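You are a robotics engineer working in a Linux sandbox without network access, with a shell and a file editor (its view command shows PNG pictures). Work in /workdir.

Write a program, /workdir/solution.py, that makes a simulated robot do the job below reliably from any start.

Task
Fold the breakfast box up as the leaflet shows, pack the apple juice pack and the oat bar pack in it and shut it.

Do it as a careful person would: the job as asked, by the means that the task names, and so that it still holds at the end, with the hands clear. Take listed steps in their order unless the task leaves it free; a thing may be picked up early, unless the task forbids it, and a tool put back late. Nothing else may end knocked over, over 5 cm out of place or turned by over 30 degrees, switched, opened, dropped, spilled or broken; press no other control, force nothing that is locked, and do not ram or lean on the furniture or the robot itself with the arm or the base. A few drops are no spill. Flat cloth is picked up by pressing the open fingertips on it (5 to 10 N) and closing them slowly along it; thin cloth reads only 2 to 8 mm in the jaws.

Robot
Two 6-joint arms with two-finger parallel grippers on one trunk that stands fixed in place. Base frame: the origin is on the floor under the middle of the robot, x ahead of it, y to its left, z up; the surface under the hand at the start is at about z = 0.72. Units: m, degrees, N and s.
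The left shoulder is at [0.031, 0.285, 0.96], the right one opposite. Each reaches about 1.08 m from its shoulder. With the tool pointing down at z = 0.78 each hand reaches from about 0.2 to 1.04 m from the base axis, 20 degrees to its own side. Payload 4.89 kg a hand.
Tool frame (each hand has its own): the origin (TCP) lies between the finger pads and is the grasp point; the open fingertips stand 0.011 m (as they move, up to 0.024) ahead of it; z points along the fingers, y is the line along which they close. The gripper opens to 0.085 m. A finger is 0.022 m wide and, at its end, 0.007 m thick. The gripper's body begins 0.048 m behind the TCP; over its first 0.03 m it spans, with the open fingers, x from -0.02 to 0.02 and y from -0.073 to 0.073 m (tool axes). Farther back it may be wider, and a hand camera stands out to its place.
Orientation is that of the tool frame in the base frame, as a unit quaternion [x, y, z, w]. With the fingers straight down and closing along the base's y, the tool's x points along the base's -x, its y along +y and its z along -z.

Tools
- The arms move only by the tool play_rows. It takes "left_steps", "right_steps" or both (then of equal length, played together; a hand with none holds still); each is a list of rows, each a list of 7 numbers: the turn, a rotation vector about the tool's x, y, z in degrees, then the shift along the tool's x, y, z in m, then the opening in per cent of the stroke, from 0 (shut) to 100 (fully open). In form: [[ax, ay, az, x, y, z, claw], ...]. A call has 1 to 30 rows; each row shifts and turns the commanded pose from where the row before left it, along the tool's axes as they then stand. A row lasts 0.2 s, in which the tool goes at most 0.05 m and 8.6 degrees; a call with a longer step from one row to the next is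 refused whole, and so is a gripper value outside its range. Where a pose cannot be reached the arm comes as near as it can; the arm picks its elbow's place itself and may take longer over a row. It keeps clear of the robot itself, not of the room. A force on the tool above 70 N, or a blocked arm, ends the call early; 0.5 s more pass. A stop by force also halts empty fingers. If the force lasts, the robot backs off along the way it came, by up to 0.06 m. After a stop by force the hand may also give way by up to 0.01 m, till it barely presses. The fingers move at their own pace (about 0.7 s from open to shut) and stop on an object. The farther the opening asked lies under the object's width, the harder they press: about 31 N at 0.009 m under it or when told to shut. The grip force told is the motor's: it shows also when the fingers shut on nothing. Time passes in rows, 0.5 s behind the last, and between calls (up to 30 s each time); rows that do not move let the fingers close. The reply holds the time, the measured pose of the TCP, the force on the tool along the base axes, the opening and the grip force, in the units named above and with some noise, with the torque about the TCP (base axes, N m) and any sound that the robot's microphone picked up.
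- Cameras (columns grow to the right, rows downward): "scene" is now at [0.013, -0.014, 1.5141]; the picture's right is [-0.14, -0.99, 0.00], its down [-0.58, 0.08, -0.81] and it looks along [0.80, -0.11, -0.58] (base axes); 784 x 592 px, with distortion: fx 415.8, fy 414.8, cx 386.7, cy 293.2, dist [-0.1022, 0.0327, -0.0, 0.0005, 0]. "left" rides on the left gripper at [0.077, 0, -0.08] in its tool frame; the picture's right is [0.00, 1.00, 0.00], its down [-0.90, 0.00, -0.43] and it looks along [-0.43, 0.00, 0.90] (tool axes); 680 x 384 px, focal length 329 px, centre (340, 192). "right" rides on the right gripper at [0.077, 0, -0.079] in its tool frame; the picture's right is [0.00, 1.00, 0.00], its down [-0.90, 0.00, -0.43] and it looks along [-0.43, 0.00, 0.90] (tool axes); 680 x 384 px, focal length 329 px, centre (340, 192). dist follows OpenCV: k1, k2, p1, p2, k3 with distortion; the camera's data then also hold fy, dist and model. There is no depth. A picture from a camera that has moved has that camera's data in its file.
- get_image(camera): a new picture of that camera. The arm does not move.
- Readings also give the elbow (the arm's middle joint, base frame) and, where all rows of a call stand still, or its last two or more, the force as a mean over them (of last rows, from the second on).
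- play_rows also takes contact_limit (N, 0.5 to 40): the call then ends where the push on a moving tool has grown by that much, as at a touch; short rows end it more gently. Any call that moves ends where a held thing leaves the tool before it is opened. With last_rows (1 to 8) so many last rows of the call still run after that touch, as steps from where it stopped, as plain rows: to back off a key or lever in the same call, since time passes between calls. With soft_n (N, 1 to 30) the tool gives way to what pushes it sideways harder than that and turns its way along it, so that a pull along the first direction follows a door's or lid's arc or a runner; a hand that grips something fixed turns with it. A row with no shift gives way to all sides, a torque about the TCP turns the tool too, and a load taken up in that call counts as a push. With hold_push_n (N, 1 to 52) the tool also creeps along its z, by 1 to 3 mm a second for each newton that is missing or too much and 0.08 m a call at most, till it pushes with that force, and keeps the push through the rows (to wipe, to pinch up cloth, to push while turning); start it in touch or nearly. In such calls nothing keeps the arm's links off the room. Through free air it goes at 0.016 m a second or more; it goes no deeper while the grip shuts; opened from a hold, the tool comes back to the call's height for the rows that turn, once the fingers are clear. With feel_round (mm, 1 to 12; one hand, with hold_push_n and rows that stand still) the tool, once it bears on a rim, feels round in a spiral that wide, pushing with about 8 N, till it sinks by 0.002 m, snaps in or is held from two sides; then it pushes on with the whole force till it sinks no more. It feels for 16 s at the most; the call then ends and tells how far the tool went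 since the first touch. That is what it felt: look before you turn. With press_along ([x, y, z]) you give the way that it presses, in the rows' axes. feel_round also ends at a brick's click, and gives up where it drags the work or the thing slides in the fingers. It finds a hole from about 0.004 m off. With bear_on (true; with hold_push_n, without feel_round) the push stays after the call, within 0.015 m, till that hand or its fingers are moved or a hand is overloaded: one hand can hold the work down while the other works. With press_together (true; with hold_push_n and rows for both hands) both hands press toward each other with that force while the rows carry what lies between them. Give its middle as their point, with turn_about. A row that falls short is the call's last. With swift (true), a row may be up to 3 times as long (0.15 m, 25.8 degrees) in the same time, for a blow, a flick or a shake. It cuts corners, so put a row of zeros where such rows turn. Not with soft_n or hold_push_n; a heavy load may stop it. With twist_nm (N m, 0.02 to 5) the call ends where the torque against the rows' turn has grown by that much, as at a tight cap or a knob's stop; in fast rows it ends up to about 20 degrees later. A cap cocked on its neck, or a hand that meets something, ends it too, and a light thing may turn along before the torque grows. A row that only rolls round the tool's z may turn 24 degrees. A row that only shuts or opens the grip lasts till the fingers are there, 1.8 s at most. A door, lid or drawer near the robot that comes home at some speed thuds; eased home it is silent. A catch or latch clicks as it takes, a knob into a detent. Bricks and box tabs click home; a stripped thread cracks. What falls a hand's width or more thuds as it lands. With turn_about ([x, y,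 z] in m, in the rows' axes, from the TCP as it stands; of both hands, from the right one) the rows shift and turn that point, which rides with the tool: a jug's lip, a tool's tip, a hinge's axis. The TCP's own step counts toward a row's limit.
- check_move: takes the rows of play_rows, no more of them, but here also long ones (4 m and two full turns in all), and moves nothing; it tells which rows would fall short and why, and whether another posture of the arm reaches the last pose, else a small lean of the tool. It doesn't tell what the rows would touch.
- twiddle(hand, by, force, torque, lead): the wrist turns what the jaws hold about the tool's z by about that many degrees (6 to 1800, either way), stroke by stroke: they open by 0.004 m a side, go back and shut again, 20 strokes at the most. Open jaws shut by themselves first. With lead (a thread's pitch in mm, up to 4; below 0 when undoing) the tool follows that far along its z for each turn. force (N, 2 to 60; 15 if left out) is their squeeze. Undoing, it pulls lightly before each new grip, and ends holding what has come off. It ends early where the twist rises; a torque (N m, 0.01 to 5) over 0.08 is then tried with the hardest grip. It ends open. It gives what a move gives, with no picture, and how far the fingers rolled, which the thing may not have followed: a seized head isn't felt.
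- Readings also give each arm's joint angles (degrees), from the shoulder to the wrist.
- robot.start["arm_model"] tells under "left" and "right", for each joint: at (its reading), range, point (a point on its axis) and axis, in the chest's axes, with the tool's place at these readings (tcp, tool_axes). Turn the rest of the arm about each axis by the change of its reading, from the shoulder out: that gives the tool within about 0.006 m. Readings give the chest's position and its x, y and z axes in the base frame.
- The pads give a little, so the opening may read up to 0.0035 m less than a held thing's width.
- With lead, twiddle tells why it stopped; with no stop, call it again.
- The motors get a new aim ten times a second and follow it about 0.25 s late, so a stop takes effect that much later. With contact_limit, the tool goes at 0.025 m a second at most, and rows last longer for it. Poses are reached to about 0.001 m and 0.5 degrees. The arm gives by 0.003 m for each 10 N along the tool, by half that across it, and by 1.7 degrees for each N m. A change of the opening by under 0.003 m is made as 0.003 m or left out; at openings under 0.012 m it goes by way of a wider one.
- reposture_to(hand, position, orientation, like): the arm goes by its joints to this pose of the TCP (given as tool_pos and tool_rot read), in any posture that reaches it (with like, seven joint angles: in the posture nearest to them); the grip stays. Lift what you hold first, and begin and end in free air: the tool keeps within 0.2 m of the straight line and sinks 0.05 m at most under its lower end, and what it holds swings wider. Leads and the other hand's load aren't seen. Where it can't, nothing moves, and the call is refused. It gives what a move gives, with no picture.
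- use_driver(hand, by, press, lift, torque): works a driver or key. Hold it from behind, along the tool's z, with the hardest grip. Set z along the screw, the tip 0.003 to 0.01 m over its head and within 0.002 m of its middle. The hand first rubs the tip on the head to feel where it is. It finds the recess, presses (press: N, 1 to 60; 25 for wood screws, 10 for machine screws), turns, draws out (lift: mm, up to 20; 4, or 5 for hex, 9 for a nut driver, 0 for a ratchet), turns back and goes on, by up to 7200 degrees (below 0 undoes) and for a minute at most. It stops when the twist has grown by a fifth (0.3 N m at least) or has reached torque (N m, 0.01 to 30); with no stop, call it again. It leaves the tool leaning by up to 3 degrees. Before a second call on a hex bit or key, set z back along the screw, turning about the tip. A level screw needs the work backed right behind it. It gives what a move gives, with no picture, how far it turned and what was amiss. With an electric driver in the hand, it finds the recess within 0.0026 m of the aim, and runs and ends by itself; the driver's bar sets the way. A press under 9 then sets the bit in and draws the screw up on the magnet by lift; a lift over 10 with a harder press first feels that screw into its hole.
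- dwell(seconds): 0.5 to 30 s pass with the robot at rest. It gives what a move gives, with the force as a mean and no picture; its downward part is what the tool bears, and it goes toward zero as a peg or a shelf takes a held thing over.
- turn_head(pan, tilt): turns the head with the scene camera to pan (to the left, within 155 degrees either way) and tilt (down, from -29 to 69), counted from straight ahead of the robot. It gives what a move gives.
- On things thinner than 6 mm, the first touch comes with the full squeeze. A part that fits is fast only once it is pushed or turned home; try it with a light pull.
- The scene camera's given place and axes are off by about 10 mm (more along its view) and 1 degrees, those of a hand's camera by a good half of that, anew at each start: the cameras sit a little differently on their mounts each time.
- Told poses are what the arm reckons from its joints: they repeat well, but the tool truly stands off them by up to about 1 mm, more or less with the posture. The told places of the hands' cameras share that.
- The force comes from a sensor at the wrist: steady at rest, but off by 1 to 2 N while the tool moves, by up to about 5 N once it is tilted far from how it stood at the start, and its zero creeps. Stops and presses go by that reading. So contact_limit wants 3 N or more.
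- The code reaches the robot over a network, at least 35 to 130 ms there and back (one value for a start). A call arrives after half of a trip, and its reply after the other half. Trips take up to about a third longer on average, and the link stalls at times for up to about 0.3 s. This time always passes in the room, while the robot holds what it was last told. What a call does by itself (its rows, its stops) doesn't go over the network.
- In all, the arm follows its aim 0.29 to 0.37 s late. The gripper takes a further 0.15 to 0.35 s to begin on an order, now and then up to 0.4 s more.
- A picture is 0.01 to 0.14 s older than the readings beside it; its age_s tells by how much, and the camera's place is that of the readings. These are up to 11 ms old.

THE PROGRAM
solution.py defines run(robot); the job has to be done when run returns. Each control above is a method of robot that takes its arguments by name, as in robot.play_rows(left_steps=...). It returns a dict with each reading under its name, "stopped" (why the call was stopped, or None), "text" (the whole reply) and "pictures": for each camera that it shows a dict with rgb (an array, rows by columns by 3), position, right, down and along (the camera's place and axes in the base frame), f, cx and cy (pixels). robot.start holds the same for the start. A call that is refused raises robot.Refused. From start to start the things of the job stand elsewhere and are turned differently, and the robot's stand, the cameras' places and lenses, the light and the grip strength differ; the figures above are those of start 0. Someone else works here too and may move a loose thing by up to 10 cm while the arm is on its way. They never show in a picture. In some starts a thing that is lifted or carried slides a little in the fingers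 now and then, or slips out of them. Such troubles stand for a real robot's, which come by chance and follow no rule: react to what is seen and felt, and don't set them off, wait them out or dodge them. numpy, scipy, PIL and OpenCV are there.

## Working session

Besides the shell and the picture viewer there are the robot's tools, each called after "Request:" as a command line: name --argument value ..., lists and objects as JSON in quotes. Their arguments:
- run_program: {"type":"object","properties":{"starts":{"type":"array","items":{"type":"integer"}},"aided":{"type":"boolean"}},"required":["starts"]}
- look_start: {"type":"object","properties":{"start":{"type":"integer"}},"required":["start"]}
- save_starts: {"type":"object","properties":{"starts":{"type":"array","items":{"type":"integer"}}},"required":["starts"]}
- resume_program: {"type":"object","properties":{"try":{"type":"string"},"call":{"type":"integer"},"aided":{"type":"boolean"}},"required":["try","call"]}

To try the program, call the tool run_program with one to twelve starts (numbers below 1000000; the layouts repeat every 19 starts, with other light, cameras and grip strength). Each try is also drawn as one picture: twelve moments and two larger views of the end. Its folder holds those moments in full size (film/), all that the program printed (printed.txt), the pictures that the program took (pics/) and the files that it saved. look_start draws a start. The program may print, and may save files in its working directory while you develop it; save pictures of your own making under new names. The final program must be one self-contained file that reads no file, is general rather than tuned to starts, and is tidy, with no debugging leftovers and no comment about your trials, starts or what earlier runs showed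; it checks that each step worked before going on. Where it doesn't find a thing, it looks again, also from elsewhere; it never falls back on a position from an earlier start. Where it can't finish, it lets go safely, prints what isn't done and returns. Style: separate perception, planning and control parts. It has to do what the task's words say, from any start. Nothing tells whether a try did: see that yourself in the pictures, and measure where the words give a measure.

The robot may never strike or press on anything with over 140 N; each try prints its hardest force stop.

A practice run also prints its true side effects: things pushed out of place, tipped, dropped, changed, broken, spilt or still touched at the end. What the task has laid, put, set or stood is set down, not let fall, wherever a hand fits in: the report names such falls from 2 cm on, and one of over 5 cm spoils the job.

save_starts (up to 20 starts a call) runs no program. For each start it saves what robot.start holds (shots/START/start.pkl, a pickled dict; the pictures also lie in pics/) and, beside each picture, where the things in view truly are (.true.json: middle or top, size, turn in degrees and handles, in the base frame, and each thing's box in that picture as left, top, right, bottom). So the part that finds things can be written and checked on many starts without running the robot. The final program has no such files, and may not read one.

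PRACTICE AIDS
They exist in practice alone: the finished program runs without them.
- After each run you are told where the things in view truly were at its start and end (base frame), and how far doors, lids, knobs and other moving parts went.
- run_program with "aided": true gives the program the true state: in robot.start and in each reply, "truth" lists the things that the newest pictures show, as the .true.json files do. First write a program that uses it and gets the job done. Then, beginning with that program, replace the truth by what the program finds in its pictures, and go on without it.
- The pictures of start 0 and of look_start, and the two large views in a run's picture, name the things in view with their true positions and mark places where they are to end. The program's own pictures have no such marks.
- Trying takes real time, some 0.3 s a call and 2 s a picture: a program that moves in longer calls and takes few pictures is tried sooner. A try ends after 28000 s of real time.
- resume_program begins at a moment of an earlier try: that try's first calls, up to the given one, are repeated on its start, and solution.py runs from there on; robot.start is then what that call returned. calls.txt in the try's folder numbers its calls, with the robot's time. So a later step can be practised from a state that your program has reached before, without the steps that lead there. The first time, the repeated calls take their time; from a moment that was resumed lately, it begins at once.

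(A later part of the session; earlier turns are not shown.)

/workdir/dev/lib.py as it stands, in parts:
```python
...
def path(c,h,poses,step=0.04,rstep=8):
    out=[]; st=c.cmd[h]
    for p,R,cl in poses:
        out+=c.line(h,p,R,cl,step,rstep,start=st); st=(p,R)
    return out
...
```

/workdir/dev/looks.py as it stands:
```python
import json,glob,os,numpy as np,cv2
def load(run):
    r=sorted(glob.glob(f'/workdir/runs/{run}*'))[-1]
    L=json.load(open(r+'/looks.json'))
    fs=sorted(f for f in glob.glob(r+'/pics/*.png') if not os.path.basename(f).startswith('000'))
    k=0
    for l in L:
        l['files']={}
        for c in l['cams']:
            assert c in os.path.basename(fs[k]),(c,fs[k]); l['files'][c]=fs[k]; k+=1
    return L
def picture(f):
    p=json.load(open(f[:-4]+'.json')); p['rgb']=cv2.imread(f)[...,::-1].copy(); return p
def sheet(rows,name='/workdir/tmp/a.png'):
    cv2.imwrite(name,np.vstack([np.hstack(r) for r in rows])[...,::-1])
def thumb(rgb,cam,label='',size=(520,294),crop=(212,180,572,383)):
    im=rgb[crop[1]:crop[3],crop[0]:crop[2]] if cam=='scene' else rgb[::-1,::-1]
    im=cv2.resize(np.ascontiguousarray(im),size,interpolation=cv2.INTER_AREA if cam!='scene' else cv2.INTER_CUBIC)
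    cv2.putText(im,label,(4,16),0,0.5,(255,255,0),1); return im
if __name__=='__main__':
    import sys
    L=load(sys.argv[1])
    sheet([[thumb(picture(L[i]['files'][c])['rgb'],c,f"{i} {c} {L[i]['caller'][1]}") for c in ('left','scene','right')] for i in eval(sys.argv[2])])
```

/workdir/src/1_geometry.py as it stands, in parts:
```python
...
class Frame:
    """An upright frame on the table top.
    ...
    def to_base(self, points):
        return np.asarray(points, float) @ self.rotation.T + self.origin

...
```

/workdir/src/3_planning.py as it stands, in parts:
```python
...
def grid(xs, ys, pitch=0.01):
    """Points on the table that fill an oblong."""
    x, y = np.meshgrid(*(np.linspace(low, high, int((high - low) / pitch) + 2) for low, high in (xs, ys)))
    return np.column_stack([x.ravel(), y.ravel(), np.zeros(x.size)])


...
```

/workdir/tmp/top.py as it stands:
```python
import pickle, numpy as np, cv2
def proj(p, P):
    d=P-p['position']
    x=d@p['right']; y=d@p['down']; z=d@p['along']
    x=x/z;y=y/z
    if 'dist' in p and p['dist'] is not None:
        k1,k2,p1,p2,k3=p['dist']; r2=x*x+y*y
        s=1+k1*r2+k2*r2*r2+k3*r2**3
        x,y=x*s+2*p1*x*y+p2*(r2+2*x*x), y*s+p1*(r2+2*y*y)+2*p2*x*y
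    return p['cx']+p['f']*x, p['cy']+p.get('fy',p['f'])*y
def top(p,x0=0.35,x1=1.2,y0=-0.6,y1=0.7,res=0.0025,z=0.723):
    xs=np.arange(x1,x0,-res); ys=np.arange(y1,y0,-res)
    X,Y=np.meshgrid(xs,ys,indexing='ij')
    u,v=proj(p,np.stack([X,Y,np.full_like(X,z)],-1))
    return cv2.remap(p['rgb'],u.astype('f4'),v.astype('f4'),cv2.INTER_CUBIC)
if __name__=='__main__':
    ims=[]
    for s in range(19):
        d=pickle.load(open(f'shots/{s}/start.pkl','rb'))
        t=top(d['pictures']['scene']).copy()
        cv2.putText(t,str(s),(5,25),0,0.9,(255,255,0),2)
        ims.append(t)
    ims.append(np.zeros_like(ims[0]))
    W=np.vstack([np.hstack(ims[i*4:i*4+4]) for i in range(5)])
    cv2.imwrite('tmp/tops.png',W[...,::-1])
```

Request:
run_program --starts '[18,1,4,9]' --aided true

```text
start 18: the program ran to its end; ended at 524 s after 372 calls; force stops 0; side effects: none; picture: runs/055_start18/film.png
truly, at the start (base frame, m): breakfast box middle [0.541, 0.041, 0.721], turned -93.0 degrees; apple juice pack middle [0.752, 0.25, 0.736], turned -72.0 degrees; breakfast box inside top [0.545, 0.041, 0.723], turned -93.0 degrees; oat bar pack middle [0.789, -0.306, 0.729], turned 107.0 degrees; breakfast box right inner wall middle [0.528, -0.162, 0.721], turned to 0.0 degrees (shut 90.0, open 0.0); breakfast box right wall top middle [0.531, -0.125, 0.721], turned to 0.0 degrees (shut 90.0, open 0.0); breakfast box right outer wall middle [0.533, -0.087, 0.721], turned to -0.0 degrees (shut 90.0, open 0.0); breakfast box right back ear middle [0.626, -0.081, 0.721], turned to 0.0 degrees (shut 90.0, open 0.0); breakfast box right lid wing middle [0.719, -0.078, 0.721], turned to 0.0 degrees (shut 90.0, open 0.0); breakfast box left wall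 top middle [0.551, 0.207, 0.721], turned to 0.0 degrees (shut 90.0, open 0.0); breakfast box left outer wall middle [0.549, 0.169, 0.721], turned to -0.0 degrees (shut 90.0, open 0.0); breakfast box left inner wall middle [0.553, 0.244, 0.721], turned to 0.0 degrees (shut 90.0, open 0.0); breakfast box right front ear middle [0.442, -0.069, 0.721], turned to -0.0 degrees (shut 90.0, open 0.0); breakfast box left front ear middle [0.456, 0.163, 0.721], turned to -0.0 degrees (shut 90.0, open 0.0); breakfast box left back ear middle [0.64, 0.152, 0.721], turned to 0.0 degrees (shut 90.0, open 0.0); breakfast box front wall middle [0.448, 0.047, 0.721], turned to 0.0 degrees (shut 90.0, open 0.0)
truly, at the end (base frame, m): green hopper middle [0.59, 0.515, 0.767], turned -83.0 degrees; hopper lid middle [0.485, 0.5, 0.733], turned -80.0 degrees; paddle wheel middle [0.481, 0.603, 0.738], turned 8.0 degrees; chute middle [0.58, 0.62, 0.762], turned -85.0 degrees; breakfast box right wall top middle [0.548, -0.092, 0.79], turned to 91.9 degrees (shut 90.0, open 0.0); breakfast box left wall top middle [0.553, 0.088, 0.79], turned to 92.1 degrees (shut 90.0, open 0.0); breakfast box right outer wall middle [0.548, -0.096, 0.756], turned to 89.6 degrees (shut 90.0, open 0.0); breakfast box left outer wall middle [0.553, 0.091, 0.756], turned to 89.6 degrees (shut 90.0, open 0.0); breakfast box right lid wing middle [0.549, -0.084, 0.762], turned to 90.0 degrees (shut 90.0, open 0.0); breakfast box right inner wall middle [0.548, -0.089, 0.756], turned to 87.5 degrees (shut 90.0, open 0.0); breakfast box left lid wing middle [0.554, 0.08, 0.762], turned to 89.8 degrees (shut 90.0, open 0.0); breakfast box left inner wall middle [0.553, 0.084, 0.756], turned to 87.3 degrees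 (shut 90.0, open 0.0); breakfast box lid middle [0.551, -0.002, 0.788], turned to 91.2 degrees (shut 90.0, open 0.0); breakfast box front wall middle [0.491, 0.0, 0.756], turned to 89.3 degrees (shut 90.0, open 0.0)
truly, parts that move: breakfast box right inner wall turns from 90 (shut) to 0 (open) degrees: 0 at the start, 0 to 104.5 on the way, 87.5 at the end; breakfast box right wall top turns from 90 (shut) to 0 (open) degrees: 0 at the start, 0 to 98.9 on the way, 91.9 at the end; breakfast box right outer wall turns from 90 (shut) to 0 (open) degrees: -0 at the start, -0 to 90.4 on the way, 89.6 at the end; breakfast box right back ear turns from 90 (shut) to 0 (open) degrees: 0 at the start, -65.4 to 146.1 on the way, 89.5 at the end; breakfast box right lid wing turns from 90 (shut) to 0 (open) degrees: 0 at the start, 0 to 156.1 on the way, 90 at the end; breakfast box left wall top turns from 90 (shut) to 0 (open) degrees: 0 at the start, 0 to 99.1 on the way, 92.1 at the end; breakfast box left outer wall turns from 90 (shut) to 0 (open) degrees: -0 at the start, -0 to 90.4 on the way, 89.6 at the end; breakfast box left inner wall turns from 90 (shut) to 0 (open) degrees: 0 at the start, 0 to 110.1 on the way, 87.3 at the end
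The box is folded, packed and shut.

start 1: the program ran to its end; ended at 563 s after 394 calls; force stops 0; side effects: none; picture: runs/055_start1/film.png
truly, at the start (base frame, m): breakfast box middle [0.774, -0.029, 0.721], turned 152.0 degrees; apple juice pack middle [0.794, 0.243, 0.736], turned 140.0 degrees; breakfast box inside top [0.772, -0.033, 0.723], turned 152.0 degrees; oat bar pack middle [0.883, -0.34, 0.729], turned 172.0 degrees; breakfast box tuck flap middle [0.645, -0.27, 0.721], turned to -0.0 degrees (shut 90.0, open 0.0); breakfast box right inner wall middle [0.595, 0.067, 0.721], turned to 0.0 degrees (shut 90.0, open 0.0); breakfast box right front ear middle [0.715, 0.107, 0.721], turned to -0.0 degrees (shut 90.0, open 0.0); breakfast box right wall top middle [0.628, 0.049, 0.721], turned to 0.0 degrees (shut 90.0, open 0.0); breakfast box right outer wall middle [0.661, 0.031, 0.721], turned to -0.0 degrees (shut 90.0, open 0.0); breakfast box lid middle [0.687, -0.193, 0.721], turned to -0.0 degrees (shut 90.0, open 0.0); breakfast box left lid wing middle [0.782, -0.244, 0.721], turned to 0.0 degrees (shut 90.0, open 0.0); hopper lid middle [0.635, 0.4, 0.733], turned -80.0 degrees; breakfast box right lid wing middle [0.592, -0.142, 0.721], turned to 0.0 degrees (shut 90.0, open 0.0); green hopper middle [0.74, 0.415, 0.767], turned -83.0 degrees; breakfast box front wall middle [0.818, 0.053, 0.721], turned to 0.0 degrees (shut 90.0, open 0.0); breakfast box right back ear middle [0.628, -0.055, 0.721], turned to 0.0 degrees (shut 90.0, open 0.0)
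truly, at the end (base frame, m): hopper lid middle [0.635, 0.4, 0.733], turned -80.0 degrees; paddle wheel middle [0.631, 0.503, 0.738], turned 8.0 degrees; green hopper middle [0.74, 0.415, 0.767], turned -83.0 degrees; chute middle [0.73, 0.52, 0.762], turned -85.0 degrees; breakfast box right wall top middle [0.644, -0.092, 0.791], turned to 90.0 degrees (shut 90.0, open 0.0); breakfast box left wall top middle [0.644, 0.089, 0.791], turned to 86.4 degrees (shut 90.0, open 0.0); breakfast box right outer wall middle [0.644, -0.095, 0.756], turned to 89.6 degrees (shut 90.0, open 0.0); breakfast box left outer wall middle [0.644, 0.092, 0.756], turned to 89.6 degrees (shut 90.0, open 0.0); breakfast box right lid wing middle [0.645, -0.084, 0.763], turned to 89.1 degrees (shut 90.0, open 0.0); breakfast box right inner wall middle [0.644, -0.088, 0.757], turned to 89.4 degrees (shut 90.0, open 0.0); breakfast box left inner wall middle [0.644, 0.085, 0.757], turned to 93.0 degrees (shut 90.0, open 0.0); breakfast box left lid wing middle [0.645, 0.08, 0.763], turned to 90.4 degrees (shut 90.0, open 0.0)
truly, parts that move: breakfast box tuck flap turns from 90 (shut) to 0 (open) degrees: -0 at the start, -0 to 106.8 on the way, 88.9 at the end; breakfast box right inner wall turns from 90 (shut) to 0 (open) degrees: 0 at the start, 0 to 108.1 on the way, 89.4 at the end; breakfast box right front ear turns from 90 (shut) to 0 (open) degrees: -0 at the start, -69.8 to 155.6 on the way, 89.5 at the end; breakfast box right wall top turns from 90 (shut) to 0 (open) degrees: 0 at the start, 0 to 99.1 on the way, 90 at the end; breakfast box right outer wall turns from 90 (shut) to 0 (open) degrees: -0 at the start, -0 to 90.4 on the way, 89.6 at the end; breakfast box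 lid turns from 90 (shut) to 0 (open) degrees: -0 at the start, -65.7 to 90.8 on the way, 90.8 at the end; breakfast box left lid wing turns from 90 (shut) to 0 (open) degrees: 0 at the start, 0 to 154.9 on the way, 90.4 at the end; breakfast box right lid wing turns from 90 (shut) to 0 (open) degrees: 0 at the start, 0 to 155.7 on the way, 89.1 at the end
The box is folded, packed and shut.

start 4: the program ran to its end; ended at 563 s after 389 calls; force stops 0; side effects: none; picture: runs/055_start4/film.png
truly, at the start (base frame, m): breakfast box middle [0.636, 0.121, 0.721], turned -58.0 degrees; apple juice pack middle [0.729, 0.4, 0.736], turned -26.0 degrees; breakfast box inside top [0.639, 0.123, 0.723], turned -58.0 degrees; oat bar pack middle [0.648, -0.206, 0.729], turned -173.0 degrees; paddle wheel middle [0.581, 0.653, 0.738], turned 8.0 degrees; hopper lid middle [0.585, 0.55, 0.733], turned -80.0 degrees; breakfast box right front ear middle [0.618, -0.026, 0.721], turned to -0.0 degrees (shut 90.0, open 0.0); chute middle [0.68, 0.67, 0.762], turned -85.0 degrees; green hopper middle [0.69, 0.565, 0.767], turned -83.0 degrees; breakfast box front wall middle [0.557, 0.072, 0.721], turned to 0.0 degrees (shut 90.0, open 0.0); breakfast box right wall top middle [0.723, -0.02, 0.721], turned to 0.0 degrees (shut 90.0, open 0.0); breakfast box right inner wall middle [0.742, -0.052, 0.721], turned to 0.0 degrees (shut 90.0, open 0.0); breakfast box right outer wall middle [0.703, 0.012, 0.721], turned to -0.0 degrees (shut 90.0, open 0.0)
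truly, at the end (base frame, m): hopper lid middle [0.585, 0.55, 0.733], turned -80.0 degrees; green hopper middle [0.69, 0.565, 0.767], turned -83.0 degrees; breakfast box right wall top middle [0.591, -0.092, 0.79], turned to 90.6 degrees (shut 90.0, open 0.0); breakfast box left wall top middle [0.593, 0.088, 0.791], turned to 87.3 degrees (shut 90.0, open 0.0); breakfast box right outer wall middle [0.591, -0.095, 0.756], turned to 89.6 degrees (shut 90.0, open 0.0); breakfast box left outer wall middle [0.594, 0.092, 0.756], turned to 89.6 degrees (shut 90.0, open 0.0); breakfast box right inner wall middle [0.591, -0.088, 0.756], turned to 88.8 degrees (shut 90.0, open 0.0); breakfast box right lid wing middle [0.592, -0.084, 0.763], turned to 90.2 degrees (shut 90.0, open 0.0); paddle wheel middle [0.581, 0.653, 0.738], turned 8.0 degrees; breakfast box left inner wall middle [0.593, 0.084, 0.757], turned to 92.1 degrees (shut 90.0, open 0.0); breakfast box left lid wing middle [0.594, 0.08, 0.763], turned to 90.0 degrees (shut 90.0, open 0.0); chute middle [0.68, 0.67, 0.762], turned -85.0 degrees; breakfast box lid middle [0.592, -0.002, 0.788], turned to 91.1 degrees (shut 90.0, open 0.0); breakfast box front wall middle [0.533, -0.001, 0.756], turned to 89.3 degrees (shut 90.0, open 0.0)
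truly, parts that move: breakfast box right front ear turns from 90 (shut) to 0 (open) degrees: -0 at the start, -68.1 to 152.9 on the way, 89.5 at the end; breakfast box front wall turns from 90 (shut) to 0 (open) degrees: 0 at the start, 0 to 158.1 on the way, 89.3 at the end; breakfast box right wall top turns from 90 (shut) to 0 (open) degrees: 0 at the start, 0 to 98.7 on the way, 90.6 at the end; breakfast box right inner wall turns from 90 (shut) to 0 (open) degrees: 0 at the start, 0 to 109.1 on the way, 88.8 at the end; breakfast box right outer wall turns from 90 (shut) to 0 (open) degrees: -0 at the start, -0 to 90.4 on the way, 89.6 at the end; breakfast box left inner wall turns from 90 (shut) to 0 (open) degrees: 0 at the start, 0 to 112.3 on the way, 92.1 at the end; breakfast box left wall top turns from 90 (shut) to 0 (open) degrees: 0 at the start, 0 to 88.4 on the way, 87.3 at the end; breakfast box left outer wall turns from 90 (shut) to 0 (open) degrees: -0 at the start, -0 to 90.1 on the way, 89.6 at the end
The box is folded, packed and shut.

start 9: the program ran to its end; ended at 526 s after 378 calls; force stops 0; side effects: none; picture: runs/055_start9/film.png
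truly, at the start (base frame, m): breakfast box middle [0.641, -0.095, 0.721], turned -82.0 degrees; apple juice pack middle [0.801, 0.162, 0.736], turned -72.0 degrees; breakfast box inside top [0.645, -0.095, 0.723], turned -82.0 degrees; oat bar pack middle [0.872, -0.292, 0.729], turned -58.0 degrees; breakfast box left inner wall middle [0.611, 0.106, 0.721], turned to 0.0 degrees (shut 90.0, open 0.0); breakfast box left wall top middle [0.616, 0.069, 0.721], turned to 0.0 degrees (shut 90.0, open 0.0); breakfast box right inner wall middle [0.671, -0.296, 0.721], turned to 0.0 degrees (shut 90.0, open 0.0); green hopper middle [0.69, 0.365, 0.767], turned -83.0 degrees; hopper lid middle [0.585, 0.35, 0.733], turned -80.0 degrees; breakfast box left outer wall middle [0.622, 0.031, 0.721], turned to -0.0 degrees (shut 90.0, open 0.0); breakfast box right wall top middle [0.665, -0.259, 0.721], turned to 0.0 degrees (shut 90.0, open 0.0); breakfast box right outer wall middle [0.66, -0.222, 0.721], turned to -0.0 degrees (shut 90.0, open 0.0); breakfast box left front ear middle [0.533, 0.006, 0.721], turned to -0.0 degrees (shut 90.0, open 0.0); breakfast box left back ear middle [0.715, 0.033, 0.721], turned to 0.0 degrees (shut 90.0, open 0.0); breakfast box right front ear middle [0.567, -0.224, 0.721], turned to -0.0 degrees (shut 90.0, open 0.0); breakfast box right back ear middle [0.749, -0.197, 0.721], turned to 0.0 degrees (shut 90.0, open 0.0)
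truly, at the end (base frame, m): paddle wheel middle [0.581, 0.453, 0.738], turned 8.0 degrees; hopper lid middle [0.585, 0.35, 0.733], turned -80.0 degrees; green hopper middle [0.69, 0.365, 0.767], turned -83.0 degrees; chute middle [0.68, 0.47, 0.762], turned -85.0 degrees; breakfast box right wall top middle [0.595, -0.094, 0.791], turned to 89.0 degrees (shut 90.0, open 0.0); breakfast box left wall top middle [0.599, 0.086, 0.791], turned to 89.9 degrees (shut 90.0, open 0.0); breakfast box right outer wall middle [0.595, -0.097, 0.756], turned to 89.6 degrees (shut 90.0, open 0.0); breakfast box right inner wall middle [0.595, -0.09, 0.757], turned to 90.4 degrees (shut 90.0, open 0.0); breakfast box right lid wing middle [0.596, -0.086, 0.762], turned to 89.8 degrees (shut 90.0, open 0.0); breakfast box left outer wall middle [0.599, 0.09, 0.756], turned to 89.6 degrees (shut 90.0, open 0.0); breakfast box left inner wall middle [0.599, 0.083, 0.757], turned to 89.5 degrees (shut 90.0, open 0.0); breakfast box left lid wing middle [0.6, 0.078, 0.762], turned to 90.9 degrees (shut 90.0, open 0.0); breakfast box lid middle [0.597, -0.004, 0.788], turned to 91.2 degrees (shut 90.0, open 0.0); breakfast box front wall middle [0.537, -0.003, 0.756], turned to 89.3 degrees (shut 90.0, open 0.0)
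truly, parts that move: breakfast box left inner wall turns from 90 (shut) to 0 (open) degrees: 0 at the start, 0 to 102.6 on the way, 89.5 at the end; breakfast box left wall top turns from 90 (shut) to 0 (open) degrees: 0 at the start, 0 to 99.1 on the way, 89.9 at the end; breakfast box right inner wall turns from 90 (shut) to 0 (open) degrees: 0 at the start, 0 to 103.8 on the way, 90.4 at the end; breakfast box left outer wall turns from 90 (shut) to 0 (open) degrees: -0 at the start, -0 to 90.3 on the way, 89.6 at the end; breakfast box right wall top turns from 90 (shut) to 0 (open) degrees: 0 at the start, 0 to 99.1 on the way, 89 at the end; breakfast box right outer wall turns from 90 (shut) to 0 (open) degrees: -0 at the start, -0 to 90.4 on the way, 89.6 at the end; breakfast box left front ear turns from 90 (shut) to 0 (open) degrees: -0 at the start, -69.6 to 153.9 on the way, 89.5 at the end; breakfast box left back ear turns from 90 (shut) to 0 (open) degrees: 0 at the start, -71 to 150.1 on the way, 89.5 at the end
The box is folded, packed and shut.
```

```bash
cd /workdir; for s in 18 1 4 9; do echo == $s; grep -E "press_tabs|click|thud" runs/055_start$s/log.txt | grep -vE "F=\[-?[0-9]\.[0-9], -?[0-9]\.[0-9], -?[0-9]\.[0-9]\]" | cut -c1-170; done; grep -A3 "press_tabs" runs/055_start4/log.txt | grep fold_side_wall | grep -v "^ " | cut -c1-250
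```

```text
== 18
   252.5 press_tabs_home:1072<fold_side_wall:1061 l n=10 e=[-0.3  0.4 11.9] F=[-1.8, 3.8, 35.1] w=9.7 g=7.1 click, click 
   321.6 press_tabs_home:1072<fold_side_wall:1061 r n=10 e=[-0.8  0.1 12. ] F=[-3.5, 0.8, 36.0] w=10.1 g=7.8 click, click 
== 1
   283.4 press_tabs_home:1072<fold_side_wall:1061 l n=10 e=[ 0.1 -0.  12.7] F=[-4.1, -3.9, 29.2] w=9.6 g=9.8 click, click 
   356.7 press_tabs_home:1072<fold_side_wall:1061 r n=10 e=[ 0.4 -0.2 12.4] F=[-1.9, -2.4, 32.6] w=9.6 g=8.1 click, click 
== 4
   282.7 press_tabs_home:1072<fold_side_wall:1061 l n=9 e=[ 0.4 -0.2 14.1] F=[-2.4, 0.9, 26.1] w=9.6 g=4.8  
   283.9 press_tabs_home:1072<fold_side_wall:1061 l n=2 e=[ 0.4 -0.3 16.1] F=[-2.5, 1.0, 30.5] w=9.6 g=5.1 click, click 
   353.7 press_tabs_home:1072<fold_side_wall:1061 r n=10 e=[-1.8 -0.7 11.6] F=[-7.1, -1.1, 31.1] w=9.6 g=4.1 click, click 
== 9
   264.7 press_tabs_home:1072<fold_side_wall:1061 l n=10 e=[ 0.   0.3 12.3] F=[-4.8, 6.7, 29.3] w=9.6 g=5.9 click, click 
   330.1 press_tabs_home:1072<fold_side_wall:1061 r n=6 e=[ 0.  -0.2 11.7] F=[-4.4, -5.7, 25.0] w=9.6 g=3.5  
292 fold_side_wall 0.5317 0.0001 -90.9 bw=88 fw=91 lbe=90 lfe=90 liw=92 low=90 lwt=87 l=-32 rbe=87 rfe=88
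361 fold_side_wall 0.5330 -0.0000 -90.6 bw=90 fw=91 lbe=90 lfe=90 liw=92 low=90 lwt=87 l=-32 rbe=90 rfe=90 riw=89 row=90 rwt=91
```

View /workdir/runs/055_start4/film.png

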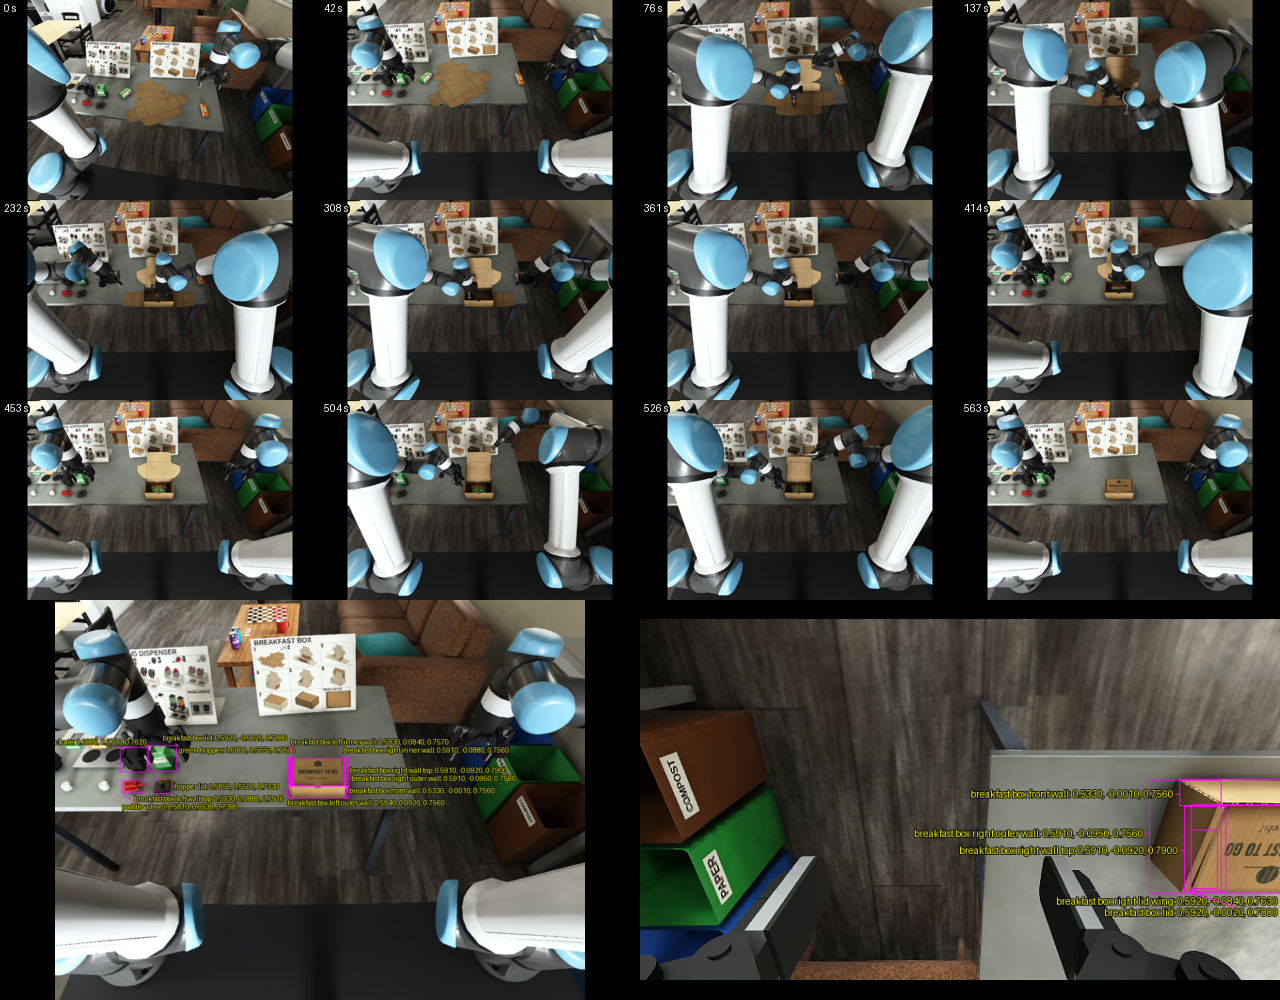

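```bash
cd /workdir; grep -B6 -A3 " 330.1 " runs/055_start9/log.txt | cut -c1-190; for s in 18 1 4 9; do grep -E "^held|thud|stopped|short" runs/055_start$s/log.txt | cut -c1-200; echo; done; python3 dev/looks.py 055_start9 "[]" 2>/dev/null; python3 - <<'E'
import sys; sys.path.insert(0,'/workdir/dev')
from looks import *
L=load('055_start9')
print(' '.join(f"{i}:{l['kind'][0]}{len(l['cams'])}:{l['caller'][1 if l['caller'][0]=='look' else 0]}" for i,l in enumerate(L)))
E
```

```text
   313.6 fold_side_wall:1057<fold_side_walls:1037 r n=22 e=[-0.1  0.1  0.1] F=[-0.6, -1.0, -4.5] w=71.9 g=0.2  
   315.5 fold_side_wall:1058<fold_side_walls:1037 r n=6 e=[ 0.1 -0.1  0.3] F=[-0.7, -1.0, -5.4] w=71.6 g=0.1  
   320.9 fold_side_wall:1059<fold_side_walls:1037 r n=24 e=[-0.3  0.   1.9] F=[-3.7, -4.9, 4.3] w=33.3 g=2.3  
   324.0 fold_side_wall:1060<fold_side_walls:1037 r n=12 e=[0.2 1.3 0.3] F=[-0.5, 2.0, -0.5] w=17.5 g=13.3  
   326.5 press_tabs_home:1069<fold_side_wall:1061 r n=3 e=[ 0.2 -0.4 -0.1] F=[0.0, 0.9, 0.6] w=9.2 g=4.0  
   328.2 press_tabs_home:1072<fold_side_wall:1061 r n=10 e=[ 0.5 -0.4 18.7] F=[-0.1, -2.1, -1.9] w=9.6 g=3.7 click, click stopped in row 5 (right hand): the held thing left the tool; the com
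   330.1 press_tabs_home:1072<fold_side_wall:1061 r n=6 e=[ 0.  -0.2 11.7] F=[-4.4, -5.7, 25.0] w=9.6 g=3.5  
   332.1 press_tabs_home:1075<fold_side_wall:1061 r n=3 e=[-0.7 -0.5 -0.1] F=[-1.6, -2.3, -0.9] w=9.6 g=4.1  
   334.8 press_tabs_home:1076<fold_side_wall:1061 r n=4 e=[ 0.1 -0.1  0.4] F=[-1.5, -2.1, -1.4] w=25.1 g=0.1  
   336.0 press_tabs_home:1077<fold_side_wall:1061 r n=3 e=[-0.5  0.1  0.6] F=[-1.4, -2.3, -1.5] w=25.1 g=0.0  
   242.0 fold_side_wall:1059<fold_side_walls:1037 l n=24 e=[-0.7 -0.1  5.1] F=[3.6, 6.7, -1.3] w=36.4 g=5.6  stopped in row 23 (left hand): the held thing left the tool; the commanded pose is now the 
   243.9 fold_side_wall:1059<fold_side_walls:1037 l n=2 e=[-1.3  0.2  2.5] F=[1.8, 2.5, -0.6] w=33.1 g=3.1  stopped in row 2 (left hand): the held thing left the tool; the commanded pose is now the me
   312.2 fold_side_wall:1059<fold_side_walls:1037 r n=24 e=[0.3 0.2 0.7] F=[-0.4, -1.8, 0.8] w=33.8 g=2.2  stopped in row 24 (right hand): the held thing left the tool; the commanded pose is now the m
held [ 0.0002  0.0001 -0.0183] 1
held [ 0.0004  0.0003 -0.0179] 0
held [-0.0007  0.0002 -0.0242] 0
held [ 0.0023  0.0012 -0.0243] 6

   272.8 fold_side_wall:1059<fold_side_walls:1037 l n=24 e=[ 1.2 -0.8 -0.4] F=[-1.9, 0.4, 3.0] w=36.0 g=0.2  stopped in row 24 (left hand): the held thing left the tool; the commanded pose is now the 
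   309.9 fold_side_wall:1047<fold_side_walls:1037 r n=13 e=[  -9.7 -143.4    5.7] F=[-0.7, -3.4, 2.0] w=0.0 g=18.4  stopped in row 5 (left hand): the held thing left the tool; the commanded pose is no
   345.1 fold_side_wall:1059<fold_side_walls:1037 r n=24 e=[-8.3  5.  17.7] F=[1.2, -1.9, 0.7] w=54.4 g=2.1  stopped in row 17 (right hand): the held thing left the tool; the commanded pose is now the
held [-0.0017 -0.0003 -0.0179] 1
held [ 0.0007 -0.0012 -0.0176] 0
held [ 0.     -0.0003 -0.0241] 0
held [ 0.0027 -0.0002 -0.0246] 5

held [-0.0001  0.0004 -0.0187] 1
held [ 0.0002 -0.0001 -0.0192] 0
held [ 0.0004  0.0001 -0.0186] 0
held [ 0.0001  0.0005 -0.0237] 0
held [ 0.0028 -0.0003 -0.0234] 6
   537.6 shut_lid:1217<run:1251 r n=19 e=[20.1  0.  36.5] F=[-2.7, -2.2, 2.6] w=41.6 g=1.0  stopped in row 12 (right hand): the held thing left the tool; the commanded pose is now the measured one

held [ 0.0001 -0.001  -0.0232] 1
   256.3 fold_side_wall:1059<fold_side_walls:1037 l n=24 e=[-0.5  0.6  0. ] F=[-2.2, 1.0, 1.9] w=34.0 g=2.2  stopped in row 24 (left hand): the held thing left the tool; the commanded pose is now the 
   328.2 press_tabs_home:1072<fold_side_wall:1061 r n=10 e=[ 0.5 -0.4 18.7] F=[-0.1, -2.1, -1.9] w=9.6 g=3.7 click, click stopped in row 5 (right hand): the held thing left the tool; the commanded pos
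held [ 0.0006 -0.0005 -0.0193] 0
held [ 0.0003 -0.0011 -0.0195] 1
held [-0.0002 -0.0002 -0.0234] 1
held [ 0.0025 -0.0001 -0.0232] 6

0:b1:survey 1:l3:survey 2:l3:survey 3:l3:survey 4:e1:survey 5:p1:find_pack 6:p1:find_pack 7:p1:find_pack 8:p1:straddle 9:p1:straddle 10:p1:straddle 11:h1:holds_pack 12:l3:drag_blank 13:l3:slide 14:l3:get_under_lid 15:l3:get_under_lid 16:l3:fold_back_wall 17:l3:fold_back_wall 18:l3:hold_at 19:l3:fold_front_wall 20:l3:slide 21:l3:hold_at 22:l3:fold_ear_pair 23:l3:reach 24:l3:hold_at 25:l3:fold_ear_pair 26:l3:slide 27:l3:hold_at 28:l3:fold_side_wall 29:l3:fold_side_wall 30:l3:reach 31:l3:hold_at 32:l3:fold_side_wall 33:l3:fold_side_wall 34:l3:slide 35:p1:find_pack 36:p1:straddle 37:p1:straddle 38:p1:straddle 39:h1:holds_pack 40:l3:put_in_box 41:l3:reach 42:h1:holds_pack 43:l3:put_in_box 44:l3:pack_bar 45:l3:pack_bar 46:p1:find_pack 47:p1:straddle 48:p1:straddle 49:p1:straddle 50:h1:holds_pack 51:l3:put_in_box 52:l3:reach 53:h1:holds_pack 54:l3:put_in_box 55:l3:fold_wings 56:l3:reach 57:l3:fold_wings 58:l3:reach 59:l3:fold_wings 60:l3:reach 61:l3:shut_lid 62:l3:fold_flap 63:l3:shut_lid
```

```bash
cd /workdir; python3 - <<'E'
import sys; sys.path.insert(0,'/workdir/dev')
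from looks import *
rows=[]
for run in ('055_start9','055_start4','055_start1'):
    L=load(run); 
    for pk in ('oat bar pack','apple juice pack'):
        S=[l for l in L if l.get('pack')==pk]
        S=S[-6:]; ims=[]
        for l in (S[1],S[3],S[5]):
            c=l['cams'][0]; ims.append(thumb(picture(l['files'][c])['rgb'],c,l['kind'],(408,230)))
        t=S[0]['truth'][pk]; p=picture(S[0]['files']['scene'])
        sys.path.insert(0,'/workdir/tmp'); from top import proj
        u,v=map(int,proj({k:np.array(x) if isinstance(x,list) else x for k,x in p.items()},np.array(t['centre'])))
        ims.insert(0,thumb(p['rgb'],'scene','',(408,230),(u-68,v-38,u+68,v+39)))
        rows.append(ims)
sheet(rows)
E
```

```text
(no output)
```

View /workdir/tmp/a.png

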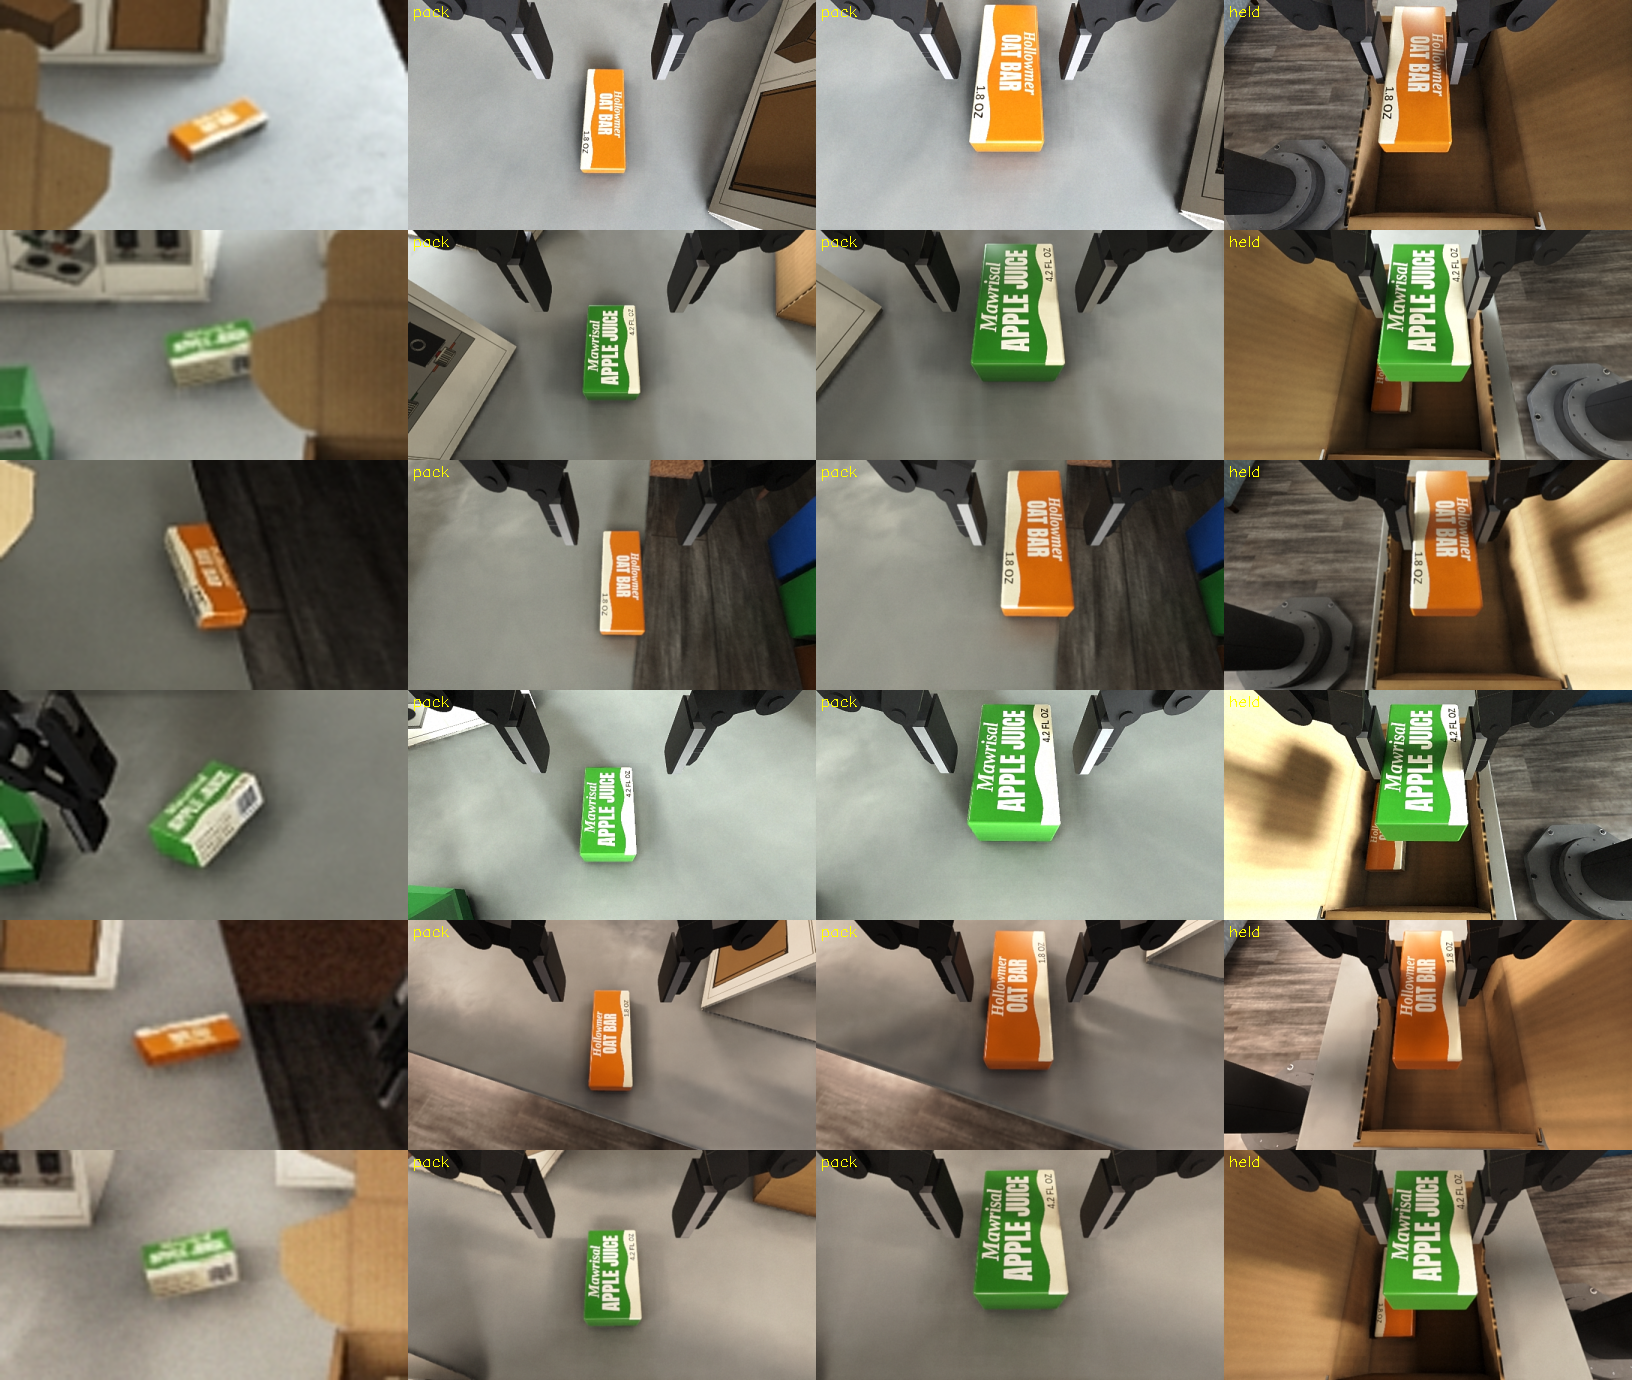

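Request:
save_starts --starts '[19,20,21,22,23,24,25,26,27,28,29,30,31,32,33,34,35,36,37,38]'

```text
shots/19: start.pkl, pics/000_scene.true.json, pics/000_right.true.json, pics/000_left.true.json
shots/20: start.pkl, pics/000_scene.true.json, pics/000_right.true.json, pics/000_left.true.json
shots/21: start.pkl, pics/000_scene.true.json, pics/000_right.true.json, pics/000_left.true.json
shots/22: start.pkl, pics/000_scene.true.json, pics/000_right.true.json, pics/000_left.true.json
shots/23: start.pkl, pics/000_scene.true.json, pics/000_right.true.json, pics/000_left.true.json
shots/24: start.pkl, pics/000_scene.true.json, pics/000_right.true.json, pics/000_left.true.json
shots/25: start.pkl, pics/000_scene.true.json, pics/000_right.true.json, pics/000_left.true.json
shots/26: start.pkl, pics/000_scene.true.json, pics/000_right.true.json, pics/000_left.true.json
shots/27: start.pkl, pics/000_scene.true.json, pics/000_right.true.json, pics/000_left.true.json
shots/28: start.pkl, pics/000_scene.true.json, pics/000_right.true.json, pics/000_left.true.json
shots/29: start.pkl, pics/000_scene.true.json, pics/000_right.true.json, pics/000_left.true.json
shots/30: start.pkl, pics/000_scene.true.json, pics/000_right.true.json, pics/000_left.true.json
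shots/31: start.pkl, pics/000_scene.true.json, pics/000_right.true.json, pics/000_left.true.json
shots/32: start.pkl, pics/000_scene.true.json, pics/000_right.true.json, pics/000_left.true.json
shots/33: start.pkl, pics/000_scene.true.json, pics/000_right.true.json, pics/000_left.true.json
shots/34: start.pkl, pics/000_scene.true.json, pics/000_right.true.json, pics/000_left.true.json
shots/35: start.pkl, pics/000_scene.true.json, pics/000_right.true.json, pics/000_left.true.json
shots/36: start.pkl, pics/000_scene.true.json, pics/000_right.true.json, pics/000_left.true.json
shots/37: start.pkl, pics/000_scene.true.json, pics/000_right.true.json, pics/000_left.true.json
shots/38: start.pkl, pics/000_scene.true.json, pics/000_right.true.json, pics/000_left.true.json
```

```bash
cd /workdir; cat > tmp/c.py <<'E'
import sys,pickle,json,glob; sys.path.insert(0,'/workdir/tmp')
from top import proj
exec(''.join(open(f'/workdir/src/{n}.py').read() for n in ('1_geometry','3_planning')))
def samp(p,P):
    u,v=proj(p,P); ok=(u>2)&(v>2)&(u<p['rgb'].shape[1]-2)&(v<p['rgb'].shape[0]-2)&((P-p['position'])@p['along']>0.05)
    return cv2.GaussianBlur(p['rgb'].astype('f4'),(0,0),0.8)[v[ok].astype(int),u[ok].astype(int)]
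for s in range(39):
    d=pickle.load(open(f'shots/{s}/start.pkl','rb')); T={}
    for f in glob.glob(f'shots/{s}/pics/*.true.json'): T.update({t['name']:t for t in json.load(open(f))['things']})
    b=T['breakfast box']; F=Frame(*b['centre'][:2],b['yaw']); p=d['pictures']['scene']
    card=samp(p,F.to_base(grid((-.08,.08),(-.1,.2)))); tab=samp(p,F.to_base(np.vstack([grid((.17,.22),(.1,.25)),grid((-.22,-.17),(.1,.25))])))
    flo=samp(p,Frame(0.3,0,0).to_base(grid((-.02,.05),(-.3,.3))))
    S=lambda c:(c[:,0]-c[:,2])/(c[:,0]+10)
    t=np.median(tab,0); g=t.mean()/t
    q=lambda c,a:' '.join(f'{x:.2f}' for x in np.percentile(S(c),a))
    def pk(n):
        if n not in T: return ''
        o=T[n]; c=samp(p,Frame(*o['centre'][:2],o['yaw']).to_base(grid((-.045,.045),(-.02,.02),.002)+(0,0,o['size'][2]*.8)))*g
        if not len(c): return ''
        sat=1-c.min(1)/c.max(1); c=np.median(c[sat>=np.percentile(sat,70)],0); h=cv2.cvtColor(c[None,None].astype('f4'),cv2.COLOR_RGB2HSV)[0,0]; return f'{h[0]:.0f}/{h[1]:.2f}'
    c=np.median(card*g,0); h=cv2.cvtColor(c[None,None].astype('f4'),cv2.COLOR_RGB2HSV)[0,0]
    print(s,t.astype(int),'raw',q(card,[10,50]),'|',q(flo,[50,97]),' wb',q(card*g,[10,50]),'|',q(flo*g,[50,97]),f' {h[0]:.0f}',pk('oat bar pack'),pk('apple juice pack'),pk('green hopper'))
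E
python3 tmp/c.py
```

```text
0 [169 171 167] raw 0.37 0.39 | 0.14 0.18  wb 0.37 0.38 | 0.13 0.18  32 31/0.81 107/0.46 126/0.44
1 [120 120 117] raw 0.38 0.39 | 0.12 0.18  wb 0.36 0.37 | 0.10 0.16  31 32/0.81 116/0.67 129/0.46
2 [101  98  90] raw 0.48 0.50 | 0.19 0.23  wb 0.42 0.44 | 0.11 0.15  32 27/0.81 114/0.66 127/0.47
3 [85 85 79] raw 0.46 0.47 | 0.14 0.18  wb 0.42 0.44 | 0.09 0.14  29 19/0.72 104/0.34 130/0.45
4 [110 111  99] raw 0.48 0.49 | 0.19 0.23  wb 0.43 0.44 | 0.12 0.16  31 25/0.90 108/0.45 125/0.57
5 [160 161 157] raw 0.39 0.40 | 0.13 0.18  wb 0.38 0.39 | 0.12 0.17  31 30/0.54 100/0.25 
6 [124 125 120] raw 0.43 0.44 | 0.15 0.20  wb 0.42 0.43 | 0.13 0.17  32 22/0.42 101/0.28 134/0.45
7 [153 153 146] raw 0.41 0.43 | 0.17 0.23  wb 0.38 0.40 | 0.13 0.20  31 26/0.78 119/0.61 140/0.47
8 [103 109 111] raw 0.38 0.40 | 0.07 0.12  wb 0.42 0.43 | 0.12 0.17  32 25/0.82 109/0.53 129/0.50
9 [139 143 125] raw 0.37 0.39 | 0.11 0.16  wb 0.30 0.32 | 0.02 0.08  25 25/0.47 112/0.34 127/0.50
10 [125 125 125] raw 0.40 0.42 | 0.12 0.17  wb 0.40 0.42 | 0.12 0.17  31 28/0.86 104/0.34 126/0.42
11 [122 127 129] raw 0.33 0.35 | 0.01 0.08  wb 0.37 0.39 | 0.06 0.12  32 25/0.61 115/0.58 132/0.51
12 [181 171 155] raw 0.39 0.41 | 0.20 0.27  wb 0.29 0.31 | 0.08 0.16  37 32/0.51 108/0.65 
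13 [163 157 153] raw 0.41 0.43 | 0.17 0.23  wb 0.38 0.40 | 0.13 0.19  30 31/0.41 95/0.35 129/0.43
14 [177 181 177] raw 0.37 0.38 | 0.10 0.15  wb 0.37 0.38 | 0.10 0.15  32 26/0.67 103/0.38 128/0.45
15 [139 134 121] raw 0.49 0.50 | 0.25 0.29  wb 0.41 0.43 | 0.15 0.21  32 43/0.17 105/0.39 125/0.45
16 [150 139 129] raw 0.46 0.48 | 0.25 0.30  wb 0.38 0.40 | 0.15 0.20  33 25/0.65 115/0.58 133/0.52
17 [175 179 174] raw 0.36 0.37 | 0.09 0.13  wb 0.36 0.37 | 0.08 0.13  31 29/0.65 105/0.24 130/0.44
18 [155 146 133] raw 0.46 0.48 | 0.25 0.29  wb 0.37 0.40 | 0.14 0.20  33 29/0.82 107/0.29 
19 [120 114 113] raw 0.42 0.43 | 0.13 0.19  wb 0.38 0.40 | 0.08 0.14  33 25/0.86 114/0.61 133/0.46
20 [133 131 115] raw 0.43 0.45 | 0.26 0.31  wb 0.35 0.37 | 0.17 0.23  31 28/0.71 111/0.50 125/0.50
21 [145 146 135] raw 0.43 0.45 | 0.21 0.25  wb 0.39 0.41 | 0.16 0.20  32 28/0.62 105/0.21 125/0.44
22 [118 114 107] raw 0.45 0.46 | 0.21 0.26  wb 0.39 0.41 | 0.14 0.19  32 20/0.67 110/0.59 126/0.45
23 [164 170 161] raw 0.35 0.36 | 0.16 0.20  wb 0.33 0.35 | 0.14 0.18  34 32/0.83 104/0.23 
24 [141 134 130] raw 0.45 0.47 | 0.17 0.21  wb 0.41 0.43 | 0.11 0.16  34 23/0.69 106/0.22 127/0.46
25 [166 176 180] raw 0.31 0.32 | 0.04 0.10  wb 0.36 0.37 | 0.11 0.16  32 32/0.42 111/0.57 127/0.47
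26 [152 138 128] raw 0.47 0.48 | 0.23 0.27  wb 0.38 0.39 | 0.11 0.17  38 43/0.20 113/0.62 130/0.51
27 [148 152 146] raw 0.39 0.40 | 0.16 0.21  wb 0.39 0.40 | 0.15 0.20  31 25/0.86 112/0.67 123/0.48
28 [144 133 108] raw 0.52 0.53 | 0.31 0.35  wb 0.38 0.39 | 0.12 0.18  33 28/0.45 111/0.27 
29 [142 148 147] raw 0.34 0.35 | 0.09 0.15  wb 0.36 0.37 | 0.11 0.17  32 32/0.79 104/0.36 127/0.42
30 [144 136 128] raw 0.39 0.41 | 0.16 0.21  wb 0.32 0.34 | 0.07 0.12  35 50/0.19 115/0.66 134/0.49
31 [180 167 154] raw 0.43 0.44 | 0.23 0.28  wb 0.34 0.35 | 0.11 0.17  33 35/0.80 111/0.67 123/0.46
32 [156 155 146] raw 0.43 0.44 | 0.19 0.23  wb 0.39 0.40 | 0.14 0.19  32 24/0.86 116/0.66 125/0.44
33 [186 184 166] raw 0.42 0.43 | 0.23 0.27  wb 0.36 0.37 | 0.15 0.20  31 26/0.70 105/0.28 121/0.45
34 [167 167 158] raw 0.41 0.43 | 0.17 0.22  wb 0.37 0.40 | 0.13 0.18  32 27/0.87 59/0.13 127/0.48
35 [117 113 103] raw 0.48 0.49 | 0.21 0.27  wb 0.42 0.43 | 0.12 0.19  33 24/0.80 106/0.37 127/0.48
36 [166 159 145] raw 0.45 0.47 | 0.21 0.26  wb 0.38 0.39 | 0.11 0.17  32 29/0.85 112/0.60 129/0.46
37 [161 166 163] raw 0.37 0.38 | 0.10 0.17  wb 0.38 0.39 | 0.11 0.18  32 25/0.84 40/0.13 
38 [142 163 169] raw 0.28 0.30 | 0.02 0.07  wb 0.39 0.41 | 0.16 0.20  29 28/0.79 112/0.57 123/0.41
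```

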